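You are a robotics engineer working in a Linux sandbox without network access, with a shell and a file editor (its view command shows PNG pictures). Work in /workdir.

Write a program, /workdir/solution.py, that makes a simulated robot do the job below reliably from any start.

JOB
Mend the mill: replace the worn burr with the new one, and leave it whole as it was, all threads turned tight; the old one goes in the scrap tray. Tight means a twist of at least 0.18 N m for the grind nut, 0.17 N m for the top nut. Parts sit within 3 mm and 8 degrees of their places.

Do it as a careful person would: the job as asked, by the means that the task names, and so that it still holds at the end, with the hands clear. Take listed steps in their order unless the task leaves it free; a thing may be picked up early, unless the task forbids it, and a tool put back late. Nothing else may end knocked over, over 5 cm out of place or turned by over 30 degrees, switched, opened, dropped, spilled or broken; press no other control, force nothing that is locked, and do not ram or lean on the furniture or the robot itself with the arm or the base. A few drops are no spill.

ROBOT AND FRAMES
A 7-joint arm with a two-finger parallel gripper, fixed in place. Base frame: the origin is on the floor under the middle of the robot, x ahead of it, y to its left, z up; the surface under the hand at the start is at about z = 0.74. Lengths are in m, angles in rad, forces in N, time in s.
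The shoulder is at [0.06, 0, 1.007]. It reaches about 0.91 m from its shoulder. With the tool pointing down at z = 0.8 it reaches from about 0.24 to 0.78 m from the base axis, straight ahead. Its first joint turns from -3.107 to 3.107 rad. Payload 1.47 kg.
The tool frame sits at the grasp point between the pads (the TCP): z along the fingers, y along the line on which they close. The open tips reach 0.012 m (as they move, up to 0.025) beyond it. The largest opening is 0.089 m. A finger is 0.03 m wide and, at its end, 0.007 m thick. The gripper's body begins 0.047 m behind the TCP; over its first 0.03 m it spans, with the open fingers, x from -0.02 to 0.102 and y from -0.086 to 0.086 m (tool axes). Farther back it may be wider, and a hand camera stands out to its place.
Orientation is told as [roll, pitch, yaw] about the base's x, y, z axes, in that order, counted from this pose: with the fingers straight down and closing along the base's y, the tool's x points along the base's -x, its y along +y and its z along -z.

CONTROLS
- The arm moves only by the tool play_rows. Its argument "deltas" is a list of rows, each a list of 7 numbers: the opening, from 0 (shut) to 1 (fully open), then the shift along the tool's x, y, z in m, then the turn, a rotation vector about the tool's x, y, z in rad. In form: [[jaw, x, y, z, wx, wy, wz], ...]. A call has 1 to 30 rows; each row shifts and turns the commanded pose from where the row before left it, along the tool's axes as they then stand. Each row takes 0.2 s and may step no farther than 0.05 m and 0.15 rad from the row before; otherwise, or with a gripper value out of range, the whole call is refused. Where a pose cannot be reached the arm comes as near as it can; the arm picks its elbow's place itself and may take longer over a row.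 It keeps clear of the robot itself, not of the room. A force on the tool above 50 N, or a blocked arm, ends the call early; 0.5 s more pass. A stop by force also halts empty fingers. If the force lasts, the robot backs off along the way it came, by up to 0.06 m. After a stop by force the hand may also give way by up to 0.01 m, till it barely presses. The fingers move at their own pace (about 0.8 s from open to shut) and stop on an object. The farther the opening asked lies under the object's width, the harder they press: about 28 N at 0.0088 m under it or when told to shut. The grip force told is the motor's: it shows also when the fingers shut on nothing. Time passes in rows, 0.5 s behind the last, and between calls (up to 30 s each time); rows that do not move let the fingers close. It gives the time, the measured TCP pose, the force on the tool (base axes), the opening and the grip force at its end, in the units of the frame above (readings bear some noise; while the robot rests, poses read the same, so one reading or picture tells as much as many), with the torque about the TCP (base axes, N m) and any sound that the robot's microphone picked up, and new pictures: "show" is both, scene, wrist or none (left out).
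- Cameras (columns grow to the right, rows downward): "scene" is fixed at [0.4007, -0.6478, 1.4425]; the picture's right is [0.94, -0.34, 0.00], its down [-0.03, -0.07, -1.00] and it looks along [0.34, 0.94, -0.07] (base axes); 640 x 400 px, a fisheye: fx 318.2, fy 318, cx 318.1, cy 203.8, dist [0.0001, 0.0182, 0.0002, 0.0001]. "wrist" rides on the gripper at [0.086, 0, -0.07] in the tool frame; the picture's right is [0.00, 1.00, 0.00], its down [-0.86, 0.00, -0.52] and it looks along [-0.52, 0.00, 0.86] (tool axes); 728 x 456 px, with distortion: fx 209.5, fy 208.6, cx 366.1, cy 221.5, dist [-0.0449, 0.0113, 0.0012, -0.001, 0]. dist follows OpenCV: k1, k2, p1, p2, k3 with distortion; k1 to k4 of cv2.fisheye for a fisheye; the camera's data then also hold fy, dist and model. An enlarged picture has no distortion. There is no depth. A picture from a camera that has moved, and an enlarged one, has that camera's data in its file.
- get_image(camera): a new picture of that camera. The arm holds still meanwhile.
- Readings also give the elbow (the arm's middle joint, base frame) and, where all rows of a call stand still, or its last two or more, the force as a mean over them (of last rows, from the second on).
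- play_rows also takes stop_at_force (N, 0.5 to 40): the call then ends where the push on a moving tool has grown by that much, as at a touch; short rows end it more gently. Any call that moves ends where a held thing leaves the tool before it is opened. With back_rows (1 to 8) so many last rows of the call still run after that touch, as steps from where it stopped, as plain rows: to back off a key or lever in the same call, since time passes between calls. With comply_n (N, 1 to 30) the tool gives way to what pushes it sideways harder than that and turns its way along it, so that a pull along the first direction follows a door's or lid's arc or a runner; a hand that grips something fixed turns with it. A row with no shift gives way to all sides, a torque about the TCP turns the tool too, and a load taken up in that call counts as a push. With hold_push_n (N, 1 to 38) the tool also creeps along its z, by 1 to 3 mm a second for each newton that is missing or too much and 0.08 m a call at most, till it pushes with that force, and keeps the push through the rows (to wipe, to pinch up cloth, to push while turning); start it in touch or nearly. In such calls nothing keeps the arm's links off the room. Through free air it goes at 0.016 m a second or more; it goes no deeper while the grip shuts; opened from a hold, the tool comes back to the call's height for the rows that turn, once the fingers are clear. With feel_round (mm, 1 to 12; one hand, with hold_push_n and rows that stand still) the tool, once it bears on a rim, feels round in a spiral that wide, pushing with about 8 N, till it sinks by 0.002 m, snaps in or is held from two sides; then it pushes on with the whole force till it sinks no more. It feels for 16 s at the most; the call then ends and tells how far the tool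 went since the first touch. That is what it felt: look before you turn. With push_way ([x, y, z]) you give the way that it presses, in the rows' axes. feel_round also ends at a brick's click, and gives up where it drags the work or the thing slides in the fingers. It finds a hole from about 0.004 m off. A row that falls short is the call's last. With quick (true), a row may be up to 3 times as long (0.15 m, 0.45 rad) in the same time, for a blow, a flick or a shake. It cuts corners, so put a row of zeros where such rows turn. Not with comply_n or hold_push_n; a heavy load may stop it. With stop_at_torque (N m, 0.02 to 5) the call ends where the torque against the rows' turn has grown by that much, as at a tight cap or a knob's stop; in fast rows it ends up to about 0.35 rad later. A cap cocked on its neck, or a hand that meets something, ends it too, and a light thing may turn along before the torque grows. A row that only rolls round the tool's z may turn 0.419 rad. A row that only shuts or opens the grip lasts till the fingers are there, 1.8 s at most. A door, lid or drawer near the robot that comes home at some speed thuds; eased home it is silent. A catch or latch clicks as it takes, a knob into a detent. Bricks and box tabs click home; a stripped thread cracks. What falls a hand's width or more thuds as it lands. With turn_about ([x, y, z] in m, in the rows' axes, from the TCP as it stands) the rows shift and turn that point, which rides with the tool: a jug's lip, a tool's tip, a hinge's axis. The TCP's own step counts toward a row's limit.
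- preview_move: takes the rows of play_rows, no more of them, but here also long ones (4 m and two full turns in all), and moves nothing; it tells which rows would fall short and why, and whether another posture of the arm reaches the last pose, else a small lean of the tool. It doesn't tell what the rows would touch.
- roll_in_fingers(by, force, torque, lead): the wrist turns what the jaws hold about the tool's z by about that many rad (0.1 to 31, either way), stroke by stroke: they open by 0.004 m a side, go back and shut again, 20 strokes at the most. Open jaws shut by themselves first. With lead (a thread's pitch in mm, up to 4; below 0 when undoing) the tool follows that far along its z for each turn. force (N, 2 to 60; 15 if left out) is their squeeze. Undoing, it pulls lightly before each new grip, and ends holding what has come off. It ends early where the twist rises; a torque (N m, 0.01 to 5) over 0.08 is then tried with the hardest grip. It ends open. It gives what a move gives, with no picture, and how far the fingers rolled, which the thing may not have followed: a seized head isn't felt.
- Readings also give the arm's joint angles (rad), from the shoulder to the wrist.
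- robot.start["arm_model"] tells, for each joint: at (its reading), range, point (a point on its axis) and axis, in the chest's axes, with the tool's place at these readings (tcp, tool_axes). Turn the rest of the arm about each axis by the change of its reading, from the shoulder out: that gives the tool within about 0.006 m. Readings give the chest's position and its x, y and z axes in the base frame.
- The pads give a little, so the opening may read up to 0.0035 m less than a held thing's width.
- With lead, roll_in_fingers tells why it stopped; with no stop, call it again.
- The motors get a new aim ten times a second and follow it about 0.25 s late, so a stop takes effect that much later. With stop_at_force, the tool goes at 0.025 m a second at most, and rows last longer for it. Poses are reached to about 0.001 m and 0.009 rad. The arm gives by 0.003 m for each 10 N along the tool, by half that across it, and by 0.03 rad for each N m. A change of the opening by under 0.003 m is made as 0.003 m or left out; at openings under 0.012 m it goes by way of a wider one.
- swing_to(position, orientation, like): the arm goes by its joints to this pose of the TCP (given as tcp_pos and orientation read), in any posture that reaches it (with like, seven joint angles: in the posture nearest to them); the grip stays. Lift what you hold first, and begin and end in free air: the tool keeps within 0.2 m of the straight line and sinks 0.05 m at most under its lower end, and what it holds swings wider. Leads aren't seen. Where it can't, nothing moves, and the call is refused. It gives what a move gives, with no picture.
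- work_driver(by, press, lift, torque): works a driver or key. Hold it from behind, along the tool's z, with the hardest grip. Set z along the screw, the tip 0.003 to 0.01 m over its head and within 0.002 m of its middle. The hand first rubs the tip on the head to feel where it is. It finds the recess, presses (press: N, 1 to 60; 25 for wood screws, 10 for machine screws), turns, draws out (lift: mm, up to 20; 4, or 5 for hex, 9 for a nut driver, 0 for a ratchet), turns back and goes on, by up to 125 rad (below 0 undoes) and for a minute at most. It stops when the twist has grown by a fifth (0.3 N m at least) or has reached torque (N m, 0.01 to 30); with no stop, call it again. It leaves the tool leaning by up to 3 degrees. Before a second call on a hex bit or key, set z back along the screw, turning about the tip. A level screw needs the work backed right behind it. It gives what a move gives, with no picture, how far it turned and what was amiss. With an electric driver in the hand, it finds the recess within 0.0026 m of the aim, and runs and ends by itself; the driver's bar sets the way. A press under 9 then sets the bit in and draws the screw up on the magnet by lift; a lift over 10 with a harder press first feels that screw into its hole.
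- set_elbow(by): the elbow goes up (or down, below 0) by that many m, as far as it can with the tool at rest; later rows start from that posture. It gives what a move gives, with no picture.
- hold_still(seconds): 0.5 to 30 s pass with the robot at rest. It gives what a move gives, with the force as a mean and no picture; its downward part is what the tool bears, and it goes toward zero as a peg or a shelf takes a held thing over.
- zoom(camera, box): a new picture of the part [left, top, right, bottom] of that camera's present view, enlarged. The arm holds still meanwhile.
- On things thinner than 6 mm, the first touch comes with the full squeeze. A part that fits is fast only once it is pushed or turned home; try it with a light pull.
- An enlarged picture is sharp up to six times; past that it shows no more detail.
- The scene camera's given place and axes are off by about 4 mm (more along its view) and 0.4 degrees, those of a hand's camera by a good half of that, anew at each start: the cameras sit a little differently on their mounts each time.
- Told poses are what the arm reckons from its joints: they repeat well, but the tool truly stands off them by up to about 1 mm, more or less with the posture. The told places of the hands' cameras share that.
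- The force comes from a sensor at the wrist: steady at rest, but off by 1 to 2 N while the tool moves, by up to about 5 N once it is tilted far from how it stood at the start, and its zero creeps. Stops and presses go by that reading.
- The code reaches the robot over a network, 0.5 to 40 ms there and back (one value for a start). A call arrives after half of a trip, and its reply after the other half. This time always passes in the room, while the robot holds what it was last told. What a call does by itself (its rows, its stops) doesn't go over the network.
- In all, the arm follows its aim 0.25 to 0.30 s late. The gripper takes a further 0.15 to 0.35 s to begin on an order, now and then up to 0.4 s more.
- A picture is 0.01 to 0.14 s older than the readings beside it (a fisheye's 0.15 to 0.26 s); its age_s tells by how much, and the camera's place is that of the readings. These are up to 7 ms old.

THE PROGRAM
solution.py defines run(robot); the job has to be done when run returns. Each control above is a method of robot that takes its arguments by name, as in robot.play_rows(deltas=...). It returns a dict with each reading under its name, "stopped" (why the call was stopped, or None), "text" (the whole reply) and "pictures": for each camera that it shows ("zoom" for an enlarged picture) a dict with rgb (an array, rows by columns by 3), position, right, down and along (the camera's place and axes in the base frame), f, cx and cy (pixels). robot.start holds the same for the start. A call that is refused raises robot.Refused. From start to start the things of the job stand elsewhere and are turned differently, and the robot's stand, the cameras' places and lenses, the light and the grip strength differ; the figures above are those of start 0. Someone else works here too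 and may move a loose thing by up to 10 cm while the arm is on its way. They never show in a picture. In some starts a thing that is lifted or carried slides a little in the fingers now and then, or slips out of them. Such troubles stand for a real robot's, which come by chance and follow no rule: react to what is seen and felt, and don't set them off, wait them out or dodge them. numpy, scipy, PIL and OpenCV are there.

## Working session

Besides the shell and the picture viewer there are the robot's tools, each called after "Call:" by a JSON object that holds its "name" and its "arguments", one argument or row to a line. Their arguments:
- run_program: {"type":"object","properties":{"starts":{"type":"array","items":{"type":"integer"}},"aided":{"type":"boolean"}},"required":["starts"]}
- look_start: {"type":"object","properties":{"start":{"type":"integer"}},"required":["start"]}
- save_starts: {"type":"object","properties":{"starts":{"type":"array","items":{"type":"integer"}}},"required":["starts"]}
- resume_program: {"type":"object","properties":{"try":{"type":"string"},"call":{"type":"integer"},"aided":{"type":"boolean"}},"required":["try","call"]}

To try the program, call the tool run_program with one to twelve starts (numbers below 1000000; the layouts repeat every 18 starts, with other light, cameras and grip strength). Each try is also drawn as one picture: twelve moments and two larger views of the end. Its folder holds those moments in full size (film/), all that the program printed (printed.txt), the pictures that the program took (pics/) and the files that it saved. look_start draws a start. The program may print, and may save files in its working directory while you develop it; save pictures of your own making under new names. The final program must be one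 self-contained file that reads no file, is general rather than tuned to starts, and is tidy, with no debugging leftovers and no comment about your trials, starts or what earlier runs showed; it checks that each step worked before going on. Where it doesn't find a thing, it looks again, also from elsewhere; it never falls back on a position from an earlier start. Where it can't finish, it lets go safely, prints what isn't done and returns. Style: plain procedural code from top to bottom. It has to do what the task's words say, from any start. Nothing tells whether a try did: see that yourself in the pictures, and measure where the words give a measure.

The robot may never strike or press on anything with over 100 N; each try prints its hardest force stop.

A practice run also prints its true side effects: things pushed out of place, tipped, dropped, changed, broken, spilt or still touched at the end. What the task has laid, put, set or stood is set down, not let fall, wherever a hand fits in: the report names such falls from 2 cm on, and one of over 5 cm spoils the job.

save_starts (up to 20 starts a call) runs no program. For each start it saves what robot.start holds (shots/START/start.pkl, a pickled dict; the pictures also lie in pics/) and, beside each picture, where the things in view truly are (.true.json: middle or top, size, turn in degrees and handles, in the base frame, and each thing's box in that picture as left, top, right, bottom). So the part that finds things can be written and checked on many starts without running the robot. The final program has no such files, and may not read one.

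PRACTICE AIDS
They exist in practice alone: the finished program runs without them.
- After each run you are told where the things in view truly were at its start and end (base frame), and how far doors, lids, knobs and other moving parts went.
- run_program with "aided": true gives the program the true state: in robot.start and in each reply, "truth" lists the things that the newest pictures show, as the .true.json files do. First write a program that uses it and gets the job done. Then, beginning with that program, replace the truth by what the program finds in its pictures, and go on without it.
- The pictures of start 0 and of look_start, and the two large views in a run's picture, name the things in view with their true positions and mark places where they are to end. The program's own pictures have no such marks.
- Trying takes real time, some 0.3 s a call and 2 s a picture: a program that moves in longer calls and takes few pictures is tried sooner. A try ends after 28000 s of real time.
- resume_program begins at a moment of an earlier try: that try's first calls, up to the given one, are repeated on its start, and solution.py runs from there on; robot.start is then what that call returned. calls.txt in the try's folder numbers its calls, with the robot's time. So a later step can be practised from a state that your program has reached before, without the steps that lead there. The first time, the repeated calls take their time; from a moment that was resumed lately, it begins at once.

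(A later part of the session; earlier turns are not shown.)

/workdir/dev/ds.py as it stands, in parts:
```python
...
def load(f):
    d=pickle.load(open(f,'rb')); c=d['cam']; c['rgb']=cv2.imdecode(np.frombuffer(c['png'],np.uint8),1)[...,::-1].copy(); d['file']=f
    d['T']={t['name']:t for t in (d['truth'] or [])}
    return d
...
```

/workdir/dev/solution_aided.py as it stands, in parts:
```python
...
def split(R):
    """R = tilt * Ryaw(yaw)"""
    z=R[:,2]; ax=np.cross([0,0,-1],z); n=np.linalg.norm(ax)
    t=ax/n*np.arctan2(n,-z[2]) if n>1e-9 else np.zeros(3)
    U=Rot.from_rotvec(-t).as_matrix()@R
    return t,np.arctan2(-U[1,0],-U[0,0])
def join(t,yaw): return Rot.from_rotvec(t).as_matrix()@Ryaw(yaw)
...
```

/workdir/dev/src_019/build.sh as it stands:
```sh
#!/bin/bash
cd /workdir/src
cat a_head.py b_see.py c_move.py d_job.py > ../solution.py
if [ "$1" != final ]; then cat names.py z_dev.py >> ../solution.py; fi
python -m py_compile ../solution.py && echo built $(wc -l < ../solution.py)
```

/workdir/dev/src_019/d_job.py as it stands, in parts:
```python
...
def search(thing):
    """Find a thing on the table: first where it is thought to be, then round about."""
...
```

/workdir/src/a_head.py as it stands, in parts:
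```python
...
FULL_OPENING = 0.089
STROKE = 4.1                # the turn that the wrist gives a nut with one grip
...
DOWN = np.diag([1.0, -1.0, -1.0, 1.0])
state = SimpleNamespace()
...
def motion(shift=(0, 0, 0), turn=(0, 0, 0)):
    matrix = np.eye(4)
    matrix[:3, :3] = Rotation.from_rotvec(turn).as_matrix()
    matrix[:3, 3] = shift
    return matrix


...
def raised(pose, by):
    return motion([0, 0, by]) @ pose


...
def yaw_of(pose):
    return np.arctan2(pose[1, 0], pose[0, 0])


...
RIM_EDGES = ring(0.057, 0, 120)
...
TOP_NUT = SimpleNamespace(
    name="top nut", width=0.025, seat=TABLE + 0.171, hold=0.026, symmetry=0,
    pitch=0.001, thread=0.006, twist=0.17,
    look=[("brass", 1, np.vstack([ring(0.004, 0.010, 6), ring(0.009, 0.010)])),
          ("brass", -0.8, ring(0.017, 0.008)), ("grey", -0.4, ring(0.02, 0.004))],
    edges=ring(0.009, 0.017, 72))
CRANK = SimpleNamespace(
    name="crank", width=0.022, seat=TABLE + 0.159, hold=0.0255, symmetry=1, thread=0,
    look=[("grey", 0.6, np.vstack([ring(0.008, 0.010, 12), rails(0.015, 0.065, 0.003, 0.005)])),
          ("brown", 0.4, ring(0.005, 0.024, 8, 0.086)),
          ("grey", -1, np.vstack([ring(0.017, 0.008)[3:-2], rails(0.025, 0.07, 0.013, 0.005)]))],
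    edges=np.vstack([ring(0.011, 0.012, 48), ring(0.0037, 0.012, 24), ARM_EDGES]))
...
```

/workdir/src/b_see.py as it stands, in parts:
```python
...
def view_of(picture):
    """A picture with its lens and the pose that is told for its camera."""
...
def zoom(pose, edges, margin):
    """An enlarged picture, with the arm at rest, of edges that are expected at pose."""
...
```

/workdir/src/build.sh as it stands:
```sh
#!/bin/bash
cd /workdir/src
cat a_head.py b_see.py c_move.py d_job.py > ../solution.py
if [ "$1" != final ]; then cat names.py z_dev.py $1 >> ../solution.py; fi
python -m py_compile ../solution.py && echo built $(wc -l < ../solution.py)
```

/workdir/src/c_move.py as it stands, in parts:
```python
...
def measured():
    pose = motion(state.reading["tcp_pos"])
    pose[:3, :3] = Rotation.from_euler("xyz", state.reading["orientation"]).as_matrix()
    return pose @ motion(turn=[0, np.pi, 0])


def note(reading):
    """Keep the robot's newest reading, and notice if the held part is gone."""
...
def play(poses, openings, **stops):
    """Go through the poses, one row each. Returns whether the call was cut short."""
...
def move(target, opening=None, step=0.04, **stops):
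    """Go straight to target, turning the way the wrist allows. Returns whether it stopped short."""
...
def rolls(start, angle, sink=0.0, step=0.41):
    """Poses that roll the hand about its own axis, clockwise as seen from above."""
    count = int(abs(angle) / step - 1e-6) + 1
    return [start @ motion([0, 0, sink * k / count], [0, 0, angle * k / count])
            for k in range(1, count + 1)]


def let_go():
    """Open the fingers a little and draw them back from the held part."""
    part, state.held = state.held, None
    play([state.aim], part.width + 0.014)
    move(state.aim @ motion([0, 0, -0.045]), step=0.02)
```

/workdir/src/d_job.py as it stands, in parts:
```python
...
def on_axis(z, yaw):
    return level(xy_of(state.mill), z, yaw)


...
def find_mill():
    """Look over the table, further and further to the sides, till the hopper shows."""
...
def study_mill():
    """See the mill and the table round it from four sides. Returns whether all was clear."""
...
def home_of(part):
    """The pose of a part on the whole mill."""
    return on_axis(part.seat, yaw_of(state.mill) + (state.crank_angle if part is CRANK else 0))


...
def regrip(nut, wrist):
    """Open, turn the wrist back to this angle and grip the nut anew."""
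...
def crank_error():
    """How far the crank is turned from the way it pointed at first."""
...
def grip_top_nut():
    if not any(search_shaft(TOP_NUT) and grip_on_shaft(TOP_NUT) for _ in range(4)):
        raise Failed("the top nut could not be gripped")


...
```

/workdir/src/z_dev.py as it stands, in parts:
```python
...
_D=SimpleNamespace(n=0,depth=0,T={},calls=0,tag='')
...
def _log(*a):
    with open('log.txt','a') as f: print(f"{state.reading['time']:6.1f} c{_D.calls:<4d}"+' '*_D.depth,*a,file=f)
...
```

```bash
cd /workdir; cat > dev/tq.py <<'E'
import sys,re,numpy as np
for s in sys.argv[2:]:
    print('==',s); cur=[]
    for l in open(f'/workdir/runs/{sys.argv[1]}_start{s}/moves.txt'):
        if 'tighten_' in l and ' n1 ' in l and float(re.search(r'gap([\d.]+)',l)[1])<(0.03 if 'top' in l else 0.04):
            T=eval(re.search(r' T(\[.*?\])',l)[1]); g=float(re.search(r'gap([\d.]+)',l)[1]); cur.append(f'{T[2]*100:.0f}'+('' if g>0.0243 else "'")); name=l.split()[2]
        elif cur: print(name[8:],' '.join(cur)); cur=[]
E
python dev/tq.py 020 1 4 7 12; grep -h "> tighten\|sight top nut" runs/020_start4/log.txt | sed -n '/tighten top/,$p' | cut -c1-170 | head -24;  grep -B6 -m1 "> tighten top" runs/020_start4/log.txt | cut -c1-170
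```

```text
== 1
grindnut 45
topnut 9 14 9 9 10 12 10 16 27 21 24 30
topnut 12' 9' 9' 12' 14' 14' 18' 20' 23' 22 29 31
topnut 17 15 15 10 12 13 21 12 17 18 17 12 5 21' 20 26 25 27 23 17 11 14 36
topnut 11 11 19 18 16 12 10 14' 19' 16 21 28 30 15 14 11 7 16' 23 26 27 27 24 24 7 8 18' 30 26 18
topnut 13 13 14 16 17 22 28 24 18 14 6 24 28 21 18 11 13 29 32
== 4
grindnut 26 46
topnut 7 8 12 8 8 7 18 12' 14' 21' 18' 25 29 29 34
topnut 9' 15' 16' 17' 21' 23 29 26 21 23 19 15 3 24 26 24 21 13 16 31
topnut 8 9 8 16 11 13 12 2 8 7 15' 15' 16 15 18 18 20 24 27 23 18 14 11 24 27 23 18 13 6 23
topnut 11 11 12 14 17 24 19 21 17 17 10 7 21 7 26 16 15 11 3 20 23 24 18 16 17 6 4' 24 27 27
== 7
grindnut 27 23 10 32
topnut 11 9 8 12 15 11 11 15 21 21 26 29 25 27 18 15 9 27 30 24 16 16 10 25 26 21 18 11 23' 33
topnut 12 8 10 11 17 16 11 18' 20' 23' 31 28 29 29 26 23 16 12 36
topnut 9 10 10 15 13 12 12 9 13' 4' 16' 10' 14' 14 22 22 24 27 28 23 17 14 16' 30 25 19 14 7 12 30
topnut 14 20 18 20 23 31 24 29 22 9 14 7 26 36
topnut 11 18 13 15 15 13 6 3' 14' 14' 13' 13' 16' 18' 20' 22 23 28 30 25 20 15 9 27 29 20 16 11 11' 39
== 12
grindnut 24 25 49
topnut 7 6 14 7 14 21 19 24 25 22 14 10 12 22 28
topnut 8 9 12' 14' 14' 20 20 24 32
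topnut 6 9 10 11' 11' 10' 10' 11' 13' 16' 16 18 20 23 22 18 8 11 13 25 22 20 17 9 9 13 25 18 17 10
topnut 9 10 12' 15' 14' 19' 20 23 26 24 16 16 11 6 18 24 14 18 13 5 11' 15 26 23 29 23 22 15 9 16'
 908.4 c665     > tighten top nut
 934.6 c692      = sight top nut -> <0.6843,0.0799,0.9108 y70.8 t0.3> sup 0.82 v142 truth [0.685, 0.08] z0.91 y65.0 t0 (v142)
 945.0 c704    = sight top nut -> <0.6846,0.0805,0.9129 y70.8 t3.4> sup 0.60 v146 truth [0.685, 0.08] z0.91 y65.0 t0 (v146)
 952.4 c712     = sight top nut -> <0.6844,0.0800,0.9107 y-110.1 t0.3> sup 0.90 v148 truth [0.685, 0.08] z0.91 y65.0 t0 (v148)
 983.3 c734    = sight top nut -> <0.6848,0.0804,0.9127 y-110.1 t2.9> sup 0.62 v152 truth [0.685, 0.08] z0.911 y-71.0 t0 (v152)
 990.5 c742     = sight top nut -> <0.6844,0.0800,0.9113 y-110.1 t0.3> sup 0.90 v154 truth [0.685, 0.08] z0.911 y-71.0 t0 (v154)
1002.1 c748    = sight top nut -> <0.6847,0.0797,0.9111 y-50.0 t0.2> sup 0.93 v155 truth [0.685, 0.08] z0.911 y114.0 t0 (v155)
1002.1 c748    > tighten top nut
1038.0 c786    = sight top nut -> <0.6844,0.0799,0.9109 y-50.0 t0.2> sup 0.82 v159 truth [0.685, 0.08] z0.91 y64.0 t0 (v159)
1045.1 c794     = sight top nut -> <0.6842,0.0800,0.9108 y-110.2 t0.3> sup 0.92 v161 truth [0.685, 0.08] z0.91 y64.0 t0 (v161)
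1076.1 c816    = sight top nut -> <0.6848,0.0802,0.9133 y-110.2 t3.1> sup 0.57 v165 truth [0.685, 0.08] z0.911 y-72.0 t0 (v165)
1083.7 c824     = sight top nut -> <0.6844,0.0800,0.9116 y-110.2 t0.3> sup 0.88 v167 truth [0.685, 0.08] z0.911 y-72.0 t0 (v167)
1094.3 c830    = sight top nut -> <0.6849,0.0801,0.9115 y-5.5 t0.3> sup 0.93 v168 truth [0.685, 0.08] z0.911 y158.0 t0 (v168)
1094.3 c830    > tighten top nut
1136.7 c878    = sight top nut -> <0.6843,0.0799,0.9109 y-5.5 t0.2> sup 0.85 v172 truth [0.685, 0.08] z0.91 y65.0 t0 (v172)
1143.9 c886     = sight top nut -> <0.6843,0.0798,0.9108 y-110.2 t0.3> sup 0.92 v174 truth [0.685, 0.08] z0.91 y65.0 t0 (v174)
1175.6 c908    = sight top nut -> <0.6848,0.0802,0.9135 y-110.1 t2.8> sup 0.60 v178 truth [0.685, 0.08] z0.911 y-71.0 t0 (v178)
1182.9 c916     = sight top nut -> <0.6844,0.0799,0.9112 y-110.2 t0.3> sup 0.88 v180 truth [0.685, 0.08] z0.911 y-71.0 t0 (v180)
1194.0 c922    = sight top nut -> <0.6850,0.0800,0.9112 y-15.1 t0.1> sup 0.89 v181 truth [0.685, 0.08] z0.911 y149.0 t0 (v181)
1194.0 c922    > tighten top nut
1238.0 c972   = sight top nut -> <0.6844,0.0799,0.9110 y-15.1 t0.3> sup 0.86 v186 truth [0.685, 0.08] z0.91 y69.0 t0 (v186)
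1245.2 c980    = sight top nut -> <0.6843,0.0800,0.9106 y-110.2 t0.3> sup 0.96 v188 truth [0.685, 0.08] z0.91 y69.0 t0 (v188)
1261.3 c999    = sight top nut -> <0.6845,0.0798,0.9110 y-110.2 t0.4> sup 0.86 v190 truth [0.685, 0.08] z0.91 y98.0 t0 (v190)
1268.5 c1007     = sight top nut -> <0.6844,0.0799,0.9107 y-110.2 t0.3> sup 0.93 v192 truth [0.685, 0.08] z0.91 y98.0 t0 (v192)
 853.2 c635     = sight top nut -> <0.6846,0.0798,0.9137 y-110.2 t0.3> sup 0.89 v135 truth [0.685, 0.08] z0.913 y49.0 t0 (v135)
 863.0 c641     = sight top nut -> <0.6844,0.0800,0.9129 y-110.2 t0.3> sup 0.93 v136 truth [0.685, 0.08] z0.913 y174.0 t0 (v136)
 874.8 c647     = sight top nut -> <0.6845,0.0799,0.9125 y-110.2 t0.3> sup 0.92 v137 truth [0.685, 0.08] z0.912 y-61.0 t0 (v137)
 886.8 c653     = sight top nut -> <0.6844,0.0798,0.9114 y-110.2 t0.4> sup 0.92 v138 truth [0.685, 0.08] z0.911 y64.0 t0 (v138)
 898.8 c659     = sight top nut -> <0.6844,0.0802,0.9110 y-110.2 t0.4> sup 0.90 v139 truth [0.685, 0.08] z0.911 y-172.0 t0 (v139)
 908.4 c665     = sight top nut -> <0.6849,0.0804,0.9113 y70.8 t0.1> sup 0.99 v140 truth [0.685, 0.08] z0.911 y135.0 t0 (v140)
 908.4 c665     > tighten top nut
```

```bash
cd /workdir; for s in 1 7 11; do echo == $s; grep -B3 -A9 "NOTE stopped in row.*left" runs/020_start$s/log.txt | grep -v "^--\| ! " | cut -c1-210; done
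```

```text
== 1
 534.9 c409    = close_on grind nut,<0.0000,0.0000,0.0255 y30.0 t0.0> -> True
 536.5 c410   > refit grind nut
 536.5 c410    > put_on grind nut
 536.5 c411     NOTE stopped in row 7: the held thing left the tool; the commanded pose is now the measured one ['heard: thud'] [0.535, 0.2923, 0.933]
 541.1 c413   > search_table grind nut
 544.2 c417    = match brass v85 -> (<0.5304,0.2947,0.7400 y0.0 t0.0>,0.9981)
 545.3 c419    = sight grind nut -> <0.5307,0.2950,0.7408 y0.0 t0.1> sup 1.00 v86 truth [0.531, 0.293] z0.74 y161.0 t0 (v86)
 545.3 c419   > pick_up grind nut
 545.3 c419    = choose_grip grind nut -> <0.0000,0.0000,0.0255 y30.0 t0.0>
 552.0 c425    = sight grind nut -> <0.5301,0.2950,0.7405 y-0.0 t0.1> sup 0.80 v87 truth [0.531, 0.293] z0.74 y161.0 t0 (v87)
 557.1 c429    = sight grind nut -> <0.5300,0.2950,0.7404 y-0.0 t0.1> sup 0.93 v88 truth [0.531, 0.293] z0.74 y161.0 t0 (v88)
1404.6 c1105   = lift_off  -> True
1404.6 c1105  > park top nut
1404.6 c1105   = free_spot top nut -> [0.3953, 0.0216]
1405.5 c1107   NOTE stopped in row 7: the held thing left the tool; the commanded pose is now the measured one [] [0.529, 0.0271, 0.9665]
1410.0 c1109  > search_table top nut
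1414.5 c1113   = match brass v206 -> (<0.6419,0.0503,0.7400 y0.0 t0.0>,0.254)
1418.8 c1116   = match brass v207 -> (<0.6899,-0.0197,0.7400 y0.0 t0.0>,0.5041)
1425.2 c1119   = match brass v208 -> (<0.6859,0.0883,0.7400 y0.0 t0.0>,0.5197)
1430.7 c1123   = match brass v209 -> (<0.5659,0.0463,0.7400 y0.0 t0.0>,0.5602)
1433.4 c1126   = match brass v210 -> (<0.7979,0.2355,0.7400 y0.0 t0.0>,0.5309)
1435.9 c1129   = match brass v211 -> (<0.5979,0.2075,0.7400 y0.0 t0.0>,0.1803)
1439.5 c1132   = match brass v212 -> (<0.2259,0.1623,0.7400 y0.0 t0.0>,0.7686)
== 7
 569.0 c449    = close_on grind nut,<0.0000,0.0000,0.0255 y30.0 t0.0> -> True
 570.6 c450   > refit grind nut
 570.6 c450    > put_on grind nut
 572.7 c452     NOTE stopped in row 6: the held thing left the tool; the commanded pose is now the measured one ['heard: thud'] [0.578, 0.1427, 0.9645]
 577.1 c454   > search_table grind nut
 580.6 c458    = match brass v94 -> (<0.5629,0.1681,0.7400 y0.0 t0.0>,0.9932)
 581.6 c460    = sight grind nut -> <0.5640,0.1672,0.7407 y0.0 t0.2> sup 0.99 v95 truth [0.565, 0.169] z0.74 y-121.0 t0 (v95)
 581.6 c460   > pick_up grind nut
 581.6 c460    = choose_grip grind nut -> <0.0000,0.0000,0.0255 y75.0 t0.0>
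 588.5 c466    = sight grind nut -> <0.5647,0.1667,0.7401 y-0.0 t0.3> sup 0.95 v96 truth [0.565, 0.169] z0.74 y-121.0 t0 (v96)
 592.9 c470    = sight grind nut -> <0.5647,0.1666,0.7405 y0.0 t0.3> sup 0.92 v97 truth [0.565, 0.169] z0.74 y-121.0 t0 (v97)
 750.6 c575    = close_on crank,<0.0000,0.0000,0.0255 y0.0 t0.0> -> True
 752.3 c576   > refit crank
 752.3 c576    > put_on crank
 752.3 c577     NOTE stopped in row 8: the held thing left the tool; the commanded pose is now the measured one ['heard: thud'] [0.4646, -0.1425, 0.9329]
 756.8 c579   > search_table crank
 760.1 c583    = match grey v119 -> (<0.4371,-0.0988,0.7400 y-55.2 t0.0>,0.9941)
 761.2 c585    = sight crank -> <0.4361,-0.0989,0.7409 y-54.1 t0.4> sup 0.78 v120 truth [0.4368, -0.098] z0.739 y-55.0 t1 (v120)
 761.2 c585   > pick_up crank
 761.2 c585    = choose_grip crank -> <0.0000,0.0000,0.0255 y0.0 t0.0>
 767.3 c591    = sight crank -> <0.4358,-0.0981,0.7406 y-54.3 t0.7> sup 0.79 v121 truth [0.4368, -0.098] z0.739 y-55.0 t1 (v121)
 771.6 c595    = sight crank -> <0.4360,-0.0979,0.7407 y-54.3 t0.7> sup 0.76 v122 truth [0.4368, -0.098] z0.739 y-55.0 t1 (v122)
== 11
 448.4 c324    = sight new burr -> <0.6066,0.0939,0.7407 y-0.0 t0.1> sup 0.93 v63 truth [0.607, 0.095] z0.74 y145.0 t0 (v63)
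 451.1 c327     = sight new burr -> <0.6065,0.0940,0.7407 y0.0 t0.1> sup 0.77 v64 truth [0.607, 0.095] z0.74 y146.0 t0 (v64)
 451.1 c327    = close_on new burr,<0.0000,0.0000,0.0490 y105.0 t0.0> -> True
 451.1 c328    NOTE stopped in row 4: the held thing left the tool; the commanded pose is now the measured one [] [0.6062, 0.094, 0.8289]
 455.3 c330   > search_table new burr
 460.6 c334    = match grey v65 -> (<0.5944,0.0899,0.7400 y0.0 t0.0>,0.7286)
 461.8 c336    = sight new burr -> <0.5954,0.0891,0.7409 y0.0 t0.2> sup 1.00 v66 truth [0.596, 0.091] z0.74 y148.0 t0 (v66)
 461.8 c336   > pick_up new burr
 461.8 c336    = choose_grip new burr -> <0.0000,0.0000,0.0490 y105.0 t0.0>
 469.6 c342    = sight new burr -> <0.5953,0.0894,0.7407 y-0.0 t0.2> sup 0.97 v67 truth [0.596, 0.091] z0.74 y148.0 t0 (v67)
 474.2 c346    = sight new burr -> <0.5953,0.0894,0.7408 y-0.0 t0.2> sup 0.92 v68 truth [0.596, 0.091] z0.74 y148.0 t0 (v68)
 476.9 c349     = sight new burr -> <0.5958,0.0894,0.7408 y-0.0 t0.4> sup 0.78 v69 truth [0.596, 0.091] z0.74 y148.0 t0 (v69)
 776.3 c572    = close_on top nut,<0.0000,0.0000,0.0260 y0.0 t0.0> -> True
 778.1 c573   > refit top nut
 778.1 c573    > put_on top nut
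 780.3 c575     NOTE stopped in row 4: the held thing left the tool; the commanded pose is now the measured one ['heard: thud'] [0.5073, -0.0297, 0.9648]
 784.1 c577   > search_table top nut
 787.3 c581    = match brass v122 -> (<0.4812,-0.0359,0.7400 y0.0 t0.0>,0.9812)
 788.4 c583    = sight top nut -> <0.4817,-0.0367,0.7407 y-0.0 t0.3> sup 1.00 v123 truth [0.482, -0.036] z0.74 y1.0 t0 (v123)
 788.4 c583   > pick_up top nut
 788.4 c583    = choose_grip top nut -> <0.0000,0.0000,0.0260 y0.0 t0.0>
 794.4 c589    = sight top nut -> <0.4817,-0.0367,0.7405 y-0.0 t0.2> sup 0.90 v124 truth [0.482, -0.036] z0.74 y1.0 t0 (v124)
 798.9 c593    = sight top nut -> <0.4817,-0.0365,0.7407 y-0.0 t0.3> sup 0.97 v125 truth [0.482, -0.036] z0.74 y1.0 t0 (v125)
```

```bash
cd /workdir; cat > dev/cr.py <<'E'
import sys,glob,pickle,numpy as np,os
for s in sys.argv[2:]:
    on=False;o=[];last=None
    for f in sorted(glob.glob(f'/workdir/runs/{sys.argv[1]}_start{s}/v*.pkl')):
        if 'start_thread_top' in f: on=True
        if 'jobend' in f: break
        if not on: continue
        r=pickle.load(open(f,'rb')); T={t['name']:t for t in r['truth'] or []}
        if 'mill crank' in T and 'top nut' in T:
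            x=f"{T['top nut']['yaw']:.0f}:{T['mill crank']['yaw']:.0f}/{T['mill crank']['tilt']}"
            if x!=last: o.append(x)
            last=x
    print(s,' '.join(o))
E
python dev/cr.py 020 1 4 7 15 16 5; sed -n '/1410.0/,/> pick_up/p' runs/020_start1/log.txt | tail -5 | cut -c1-170
```

```text
1 -83:-46/5 41:-46/5 167:-46/5 -68:-46/5 57:-46/5 -178:-46/5 -54:-47/4 72:-49/2 -163:-51/0 145:-53/0 76:-60/0 -48:-59/2 -48:-52/2 140:-55/0 75:-61/0 -49:-60/2 -49:-46/2 153:-49/0 72:-62/0 -75:-60/2 -74:-40/2 -74:-40/1 153:-41/0 73:-59/0 -75:-59/2 -74:-36/2 146:-38/0
4 -91:-47/5 33:-47/5 159:-47/5 -77:-47/5 49:-47/5 174:-47/5 -61:-49/4 64:-50/2 -172:-52/0 135:-54/0 65:-61/0 -71:-60/2 -71:-53/2 -71:-54/2 114:-58/0 64:-64/0 -72:-62/2 -72:-44/2 158:-46/0 65:-61/0 -71:-60/2 -71:-39/2 149:-40/0 69:-58/0
7 -89:-47/3 36:-47/5 161:-47/5 -73:-47/5 52:-47/5 177:-47/5 -58:-48/4 67:-50/2 -168:-51/0 142:-54/0 64:-64/0 -77:-62/2 -77:-53/2 125:-56/0 64:-63/0 -75:-61/2 -75:-45/2 155:-47/0 65:-62/0 -75:-60/2 -75:-38/2 145:-40/0 96:-47/0 -45:-45/2 -45:-46/2 -45:-45/2 157:-48/0
15 -83:-47/5 41:-47/5 165:-47/5 -70:-47/5 54:-47/5 180:-48/5 -53:-49/4 72:-50/2 -164:-52/0 133:-55/0 74:-61/0 -56:-60/2 -56:-54/2 113:-59/0 74:-62/0 -55:-60/2 -55:-47/2 149:-50/0 64:-63/0 -87:-61/2 -87:-39/1 148:-40/0 104:-45/0 -26:-44/2 -26:-46/2 161:-48/0
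16 -87:-46/4 39:-46/5 163:-46/5 -72:-46/5 52:-46/5 177:-46/5 -59:-47/4 68:-49/2 -167:-50/0 135:-53/0 64:-64/0 -85:-62/2 -85:-53/2 123:-57/0 76:-61/0 -54:-58/2 -54:-47/2 153:-50/0 67:-59/0 -57:-59/2 -57:-43/2 148:-45/0 65:-59/0 -85:-59/2 -85:-39/1 152:-41/0
5 -85:-47/5 41:-47/5 168:-47/5 -67:-47/5 57:-47/5 -179:-48/5 -54:-49/4 73:-50/2 -161:-52/0 130:-55/0 75:-61/0 -50:-60/2 -50:-53/2 120:-58/0 80:-62/0 -46:-57/2 -46:-48/2 149:-50/0 76:-60/0 -48:-59/2 -48:-42/2 -49:-43/2 162:-45/0 73:-59/0
1433.4 c1126   = match brass v210 -> (<0.7979,0.2355,0.7400 y0.0 t0.0>,0.5309)
1435.9 c1129   = match brass v211 -> (<0.5979,0.2075,0.7400 y0.0 t0.0>,0.1803)
1439.5 c1132   = match brass v212 -> (<0.2259,0.1623,0.7400 y0.0 t0.0>,0.7686)
1440.6 c1134   = sight top nut -> <0.2287,0.1586,0.7407 y-0.0 t0.9> sup 0.82 v213 truth [0.228, 0.158] z0.74 y-80.0 t0 (v213)
1440.6 c1134  > pick_up top nut
```

```bash
cd /workdir/src && cat > x_tight.py <<'E'

import os
def _st(tag):
    zoom(state.mill,RIM_EDGES,0.05); T=_D.T
    _log('ST',tag,'nut',T['top nut']['yaw'],'crank',T['mill crank']['yaw'],'mill',T.get('hand coffee mill',{}).get('centre'),T.get('hand coffee mill',{}).get('yaw'))
def _nudge(target,grip):
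    e=crank_error()
    angles=yaw_of(home_of(CRANK))+np.linspace(e,target,7)
    poses=[on_axis(CRANK.seat+0.022,a)@motion([0.047,0,0])@DOWN for a in angles]
    move(raised(poses[0],0.05),0.035); move(poses[0],step=0.005,stop_at_force=5)
    r0=state.reading; play(poses[:1],grip); F=[]
    for p in poses:
        play([p],grip); f=(np.array(state.reading['force'])-r0['force'])@p[:3,:3]; F.append((round(f[0],1),round(f[1],1),round(state.reading['torque'][2]-r0['torque'][2],2)))
    _log('NUDGE',str(F).replace('np.float64','')); play(poses[-1:],0.035)
def _slow(limit):
    T=[]
    while len(T)<25 and max(T,default=0)<limit:
        play(rolls(state.aim,0.1),0); T.append(round(state.reading['torque'][2]-state.idle['torque'][2],2))
    _log('SLOW',T)
def _experiment(robot):
    k=int(os.getcwd().split('start')[-1].split('/')[0]) if 'start' in os.getcwd() else None
    state.robot, state.reading = robot, robot.start
    state.aim, state.opening, state.held = measured(), FULL_OPENING, None
    state.mount, state.surveys = np.eye(4), []
    state.lens = view_of(robot.start["pictures"]["wrist"])
    state.lens.camera = inv(measured()) @ state.lens.camera
    find_mill(); study_mill(); _log('cwd',os.getcwd(),k)
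    rng=np.random.default_rng(int(abs(robot.start['tcp_pos'][1])*1e4))
    for V in rng.permutation(4):
        A=rng.choice([0,5,9])
        grip_top_nut(); play(rolls(state.aim,-STROKE,-0.00065),0); let_go()
        _nudge(np.radians(A),0.0155); grip_top_nut(); _st(f'V{V} A{A} loose')
        regrip(TOP_NUT,-STROKE/2)
        if V==0:
            for _ in range(3):
                if play(rolls(state.aim,STROKE,0.00065,0.2),0,stop_at_torque=0.12): break
                regrip(TOP_NUT,-STROKE/2)
            regrip(TOP_NUT,-1.6); _slow(0.23)
        if V in(1,2):
            for _ in range(3):
                if play(rolls(state.aim,STROKE,0.0005,0.41 if V==1 else 0.2),0,stop_at_torque=0.22): break
                regrip(TOP_NUT,-STROKE/2)
            _log('STOP',state.reading['stopped'],state.reading['torque'])
        if V==3:
            regrip(TOP_NUT,0); state.held=None
            note(robot.roll_in_fingers(by=8,force=30,torque=0.25,lead=1)); state.aim=measured(); state.held=TOP_NUT; state.opening=0.035
            _log('ROLL',state.reading['stopped'],state.reading.get('fingers rolled'),state.reading.get('strokes'))
        let_go(); _st(f'V{V} A{A} tight')
        _nudge(np.radians(2),0); grip_top_nut(); _st(f'V{V} A{A} nudged')
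        regrip(TOP_NUT,-1.6); _slow(0.21); let_go(); _st(f'V{V} A{A} again')
E
./build.sh x_tight.py
```

```text
built 1223
```

Call:
{"name": "run_program", "arguments": {
  "starts": [0,2,3,4,5,6],
  "aided": true
}}

```text
start 0: the program ran to its end; ended at 549 s after 476 calls; force stops 0; side effects: none; picture: runs/021_start0/film.png
truly, at the start (base frame, m): new burr middle [0.682, -0.027, 0.757], turned -99.0 degrees; bearing bridge middle [0.635, -0.17, 0.874], turned -90.0 degrees; mill crank middle [0.66, -0.206, 0.917], turned -55.0 degrees; grind nut middle [0.635, -0.17, 0.889], turned -90.0 degrees; top nut middle [0.635, -0.17, 0.92], turned -90.0 degrees; worn burr middle [0.635, -0.17, 0.848], turned -90.0 degrees; mill scrap top [0.665, -0.43, 0.744], turned -90.0 degrees; hand coffee mill middle [0.635, -0.17, 0.831], turned -90.0 degrees
truly, at the end (base frame, m): new burr middle [0.682, -0.027, 0.757], turned -99.0 degrees; bearing bridge middle [0.635, -0.17, 0.874], turned -90.0 degrees; mill crank middle [0.659, -0.207, 0.916], turned -57.0 degrees; grind nut middle [0.635, -0.17, 0.889], turned -90.0 degrees; top nut middle [0.635, -0.17, 0.92], turned -148.0 degrees; worn burr middle [0.635, -0.17, 0.848], turned -90.0 degrees; mill scrap top [0.665, -0.43, 0.744], turned -90.0 degrees; hand coffee mill middle [0.635, -0.17, 0.831], turned -90.0 degrees; coffee mill drawer middle [0.624, -0.17, 0.77], slid to 0.0 (shut 0.0, open 0.06); scrap tray middle [0.665, -0.43, 0.752], turned -90.0 degrees; leaflet middle [0.895, 0.12, 0.873], turned -85.0 degrees
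truly, parts that move: coffee mill drawer slides from 0 (shut) to 60 (open) mm: 0 at the start, 0 to 0 on the way, 0 at the end

start 2: the program ran to its end; ended at 524 s after 470 calls; force stops 0; side effects: none; picture: runs/021_start2/film.png
truly, at the start (base frame, m): new burr middle [0.613, 0.283, 0.757], turned 37.0 degrees; bearing bridge middle [0.635, 0.08, 0.874], turned -90.0 degrees; mill crank middle [0.66, 0.044, 0.917], turned -55.0 degrees; grind nut middle [0.635, 0.08, 0.889], turned -90.0 degrees; top nut middle [0.635, 0.08, 0.92], turned -90.0 degrees; worn burr middle [0.635, 0.08, 0.848], turned -90.0 degrees; mill scrap top [0.665, -0.18, 0.744], turned -90.0 degrees
truly, at the end (base frame, m): new burr middle [0.613, 0.283, 0.757], turned 37.0 degrees; bearing bridge middle [0.635, 0.08, 0.874], turned -90.0 degrees; mill crank middle [0.66, 0.044, 0.916], turned -56.0 degrees; grind nut middle [0.635, 0.08, 0.889], turned -90.0 degrees; top nut middle [0.635, 0.08, 0.92], turned -135.0 degrees; worn burr middle [0.635, 0.08, 0.848], turned -90.0 degrees; mill scrap top [0.665, -0.18, 0.744], turned -90.0 degrees; hand coffee mill middle [0.635, 0.08, 0.831], turned -90.0 degrees; coffee mill drawer middle [0.624, 0.08, 0.77], slid to 0.0 (shut 0.0, open 0.06); leaflet middle [0.848, 0.308, 0.873], turned -91.0 degrees; scrap tray middle [0.665, -0.18, 0.752], turned -90.0 degrees
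truly, parts that move: coffee mill drawer slides from 0 (shut) to 60 (open) mm: 0 at the start, 0 to 0 on the way, 0 at the end

start 3: the program ran to its end; ended at 529 s after 471 calls; force stops 0; side effects: none; picture: runs/021_start3/film.png
truly, at the start (base frame, m): new burr middle [0.587, 0.193, 0.757], turned -77.0 degrees; bearing bridge middle [0.635, 0.03, 0.874], turned -90.0 degrees; mill crank middle [0.66, -0.006, 0.917], turned -55.0 degrees; grind nut middle [0.635, 0.03, 0.889], turned -90.0 degrees; top nut middle [0.635, 0.03, 0.92], turned -90.0 degrees; worn burr middle [0.635, 0.03, 0.848], turned -90.0 degrees; mill scrap top [0.665, -0.23, 0.744], turned -90.0 degrees; hand coffee mill middle [0.635, 0.03, 0.831], turned -90.0 degrees
truly, at the end (base frame, m): new burr middle [0.587, 0.193, 0.757], turned -77.0 degrees; bearing bridge middle [0.635, 0.03, 0.874], turned -90.0 degrees; mill crank middle [0.658, -0.007, 0.916], turned -58.0 degrees; grind nut middle [0.635, 0.03, 0.889], turned -90.0 degrees; top nut middle [0.635, 0.03, 0.92], turned -139.0 degrees; worn burr middle [0.635, 0.03, 0.848], turned -90.0 degrees; mill scrap top [0.665, -0.23, 0.744], turned -90.0 degrees; hand coffee mill middle [0.635, 0.03, 0.831], turned -90.0 degrees; coffee mill drawer middle [0.624, 0.03, 0.77], slid to 0.0 (shut 0.0, open 0.06); scrap tray middle [0.665, -0.23, 0.752], turned -90.0 degrees; leaflet middle [0.81, 0.353, 0.873], turned -105.0 degrees
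truly, parts that move: coffee mill drawer slides from 0 (shut) to 60 (open) mm: 0 at the start, 0 to 0 on the way, 0 at the end

start 4: the program ran to its end; ended at 530 s after 468 calls; force stops 0; side effects: none; picture: runs/021_start4/film.png
truly, at the start (base frame, m): new burr middle [0.507, 0.195, 0.757], turned -100.0 degrees; bearing bridge middle [0.685, 0.08, 0.874], turned -90.0 degrees; mill crank middle [0.71, 0.044, 0.917], turned -55.0 degrees; grind nut middle [0.685, 0.08, 0.889], turned -90.0 degrees; top nut middle [0.685, 0.08, 0.92], turned -90.0 degrees; worn burr middle [0.685, 0.08, 0.848], turned -90.0 degrees; mill scrap top [0.715, -0.18, 0.744], turned -90.0 degrees
truly, at the end (base frame, m): new burr middle [0.507, 0.195, 0.757], turned -100.0 degrees; bearing bridge middle [0.685, 0.08, 0.874], turned -90.0 degrees; mill crank middle [0.711, 0.044, 0.917], turned -54.0 degrees; grind nut middle [0.685, 0.08, 0.889], turned -90.0 degrees; top nut middle [0.685, 0.08, 0.92], turned -84.0 degrees; worn burr middle [0.685, 0.08, 0.848], turned -90.0 degrees; mill scrap top [0.715, -0.18, 0.744], turned -90.0 degrees; hand coffee mill middle [0.685, 0.08, 0.831], turned -90.0 degrees; coffee mill drawer middle [0.674, 0.08, 0.77], slid to 0.0 (shut 0.0, open 0.06); scrap tray middle [0.715, -0.18, 0.752], turned -90.0 degrees; leaflet middle [0.933, 0.42, 0.873], turned -94.0 degrees
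truly, parts that move: coffee mill drawer slides from 0 (shut) to 60 (open) mm: 0 at the start, 0 to 0 on the way, 0 at the end

start 5: the program ran to its end; ended at 528 s after 476 calls; force stops 0; side effects: none; picture: runs/021_start5/film.png
truly, at the start (base frame, m): new burr middle [0.57, 0.162, 0.757], turned 35.0 degrees; bearing bridge middle [0.635, 0.03, 0.874], turned -90.0 degrees; mill crank middle [0.66, -0.006, 0.917], turned -55.0 degrees; grind nut middle [0.635, 0.03, 0.889], turned -90.0 degrees; top nut middle [0.635, 0.03, 0.92], turned -90.0 degrees; worn burr middle [0.635, 0.03, 0.848], turned -90.0 degrees; mill scrap top [0.665, -0.23, 0.744], turned -90.0 degrees
truly, at the end (base frame, m): new burr middle [0.57, 0.162, 0.757], turned 35.0 degrees; bearing bridge middle [0.635, 0.03, 0.874], turned -90.0 degrees; mill crank middle [0.66, -0.006, 0.916], turned -56.0 degrees; grind nut middle [0.635, 0.03, 0.889], turned -90.0 degrees; top nut middle [0.635, 0.03, 0.92], turned -144.0 degrees; worn burr middle [0.635, 0.03, 0.848], turned -90.0 degrees; mill scrap top [0.665, -0.23, 0.744], turned -90.0 degrees; hand coffee mill middle [0.635, 0.03, 0.831], turned -90.0 degrees; coffee mill drawer middle [0.624, 0.03, 0.77], slid to 0.0 (shut 0.0, open 0.06); scrap tray middle [0.665, -0.23, 0.752], turned -90.0 degrees; leaflet middle [0.889, 0.336, 0.873], turned -83.0 degrees
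truly, parts that move: coffee mill drawer slides from 0 (shut) to 60 (open) mm: 0 at the start, 0 to 0 on the way, 0 at the end

start 6: the program ran to its end; ended at 536 s after 473 calls; force stops 0; side effects: none; picture: runs/021_start6/film.png
truly, at the start (base frame, m): new burr middle [0.404, 0.027, 0.757], turned -36.0 degrees; bearing bridge middle [0.635, -0.02, 0.874], turned -90.0 degrees; mill crank middle [0.66, -0.056, 0.917], turned -55.0 degrees; grind nut middle [0.635, -0.02, 0.889], turned -90.0 degrees; top nut middle [0.635, -0.02, 0.92], turned -90.0 degrees; worn burr middle [0.635, -0.02, 0.848], turned -90.0 degrees; mill scrap top [0.665, -0.28, 0.744], turned -90.0 degrees
truly, at the end (base frame, m): new burr middle [0.404, 0.027, 0.757], turned -36.0 degrees; bearing bridge middle [0.635, -0.02, 0.874], turned -90.0 degrees; mill crank middle [0.659, -0.057, 0.916], turned -58.0 degrees; grind nut middle [0.635, -0.02, 0.889], turned -90.0 degrees; top nut middle [0.635, -0.02, 0.92], turned -138.0 degrees; worn burr middle [0.635, -0.02, 0.848], turned -90.0 degrees; mill scrap top [0.665, -0.28, 0.744], turned -90.0 degrees; hand coffee mill middle [0.635, -0.02, 0.831], turned -90.0 degrees; coffee mill drawer middle [0.624, -0.02, 0.77], slid to 0.0 (shut 0.0, open 0.06); scrap tray middle [0.665, -0.28, 0.752], turned -90.0 degrees
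truly, parts that move: coffee mill drawer slides from 0 (shut) to 60 (open) mm: 0 at the start, 0 to 0 on the way, 0 at the end
```

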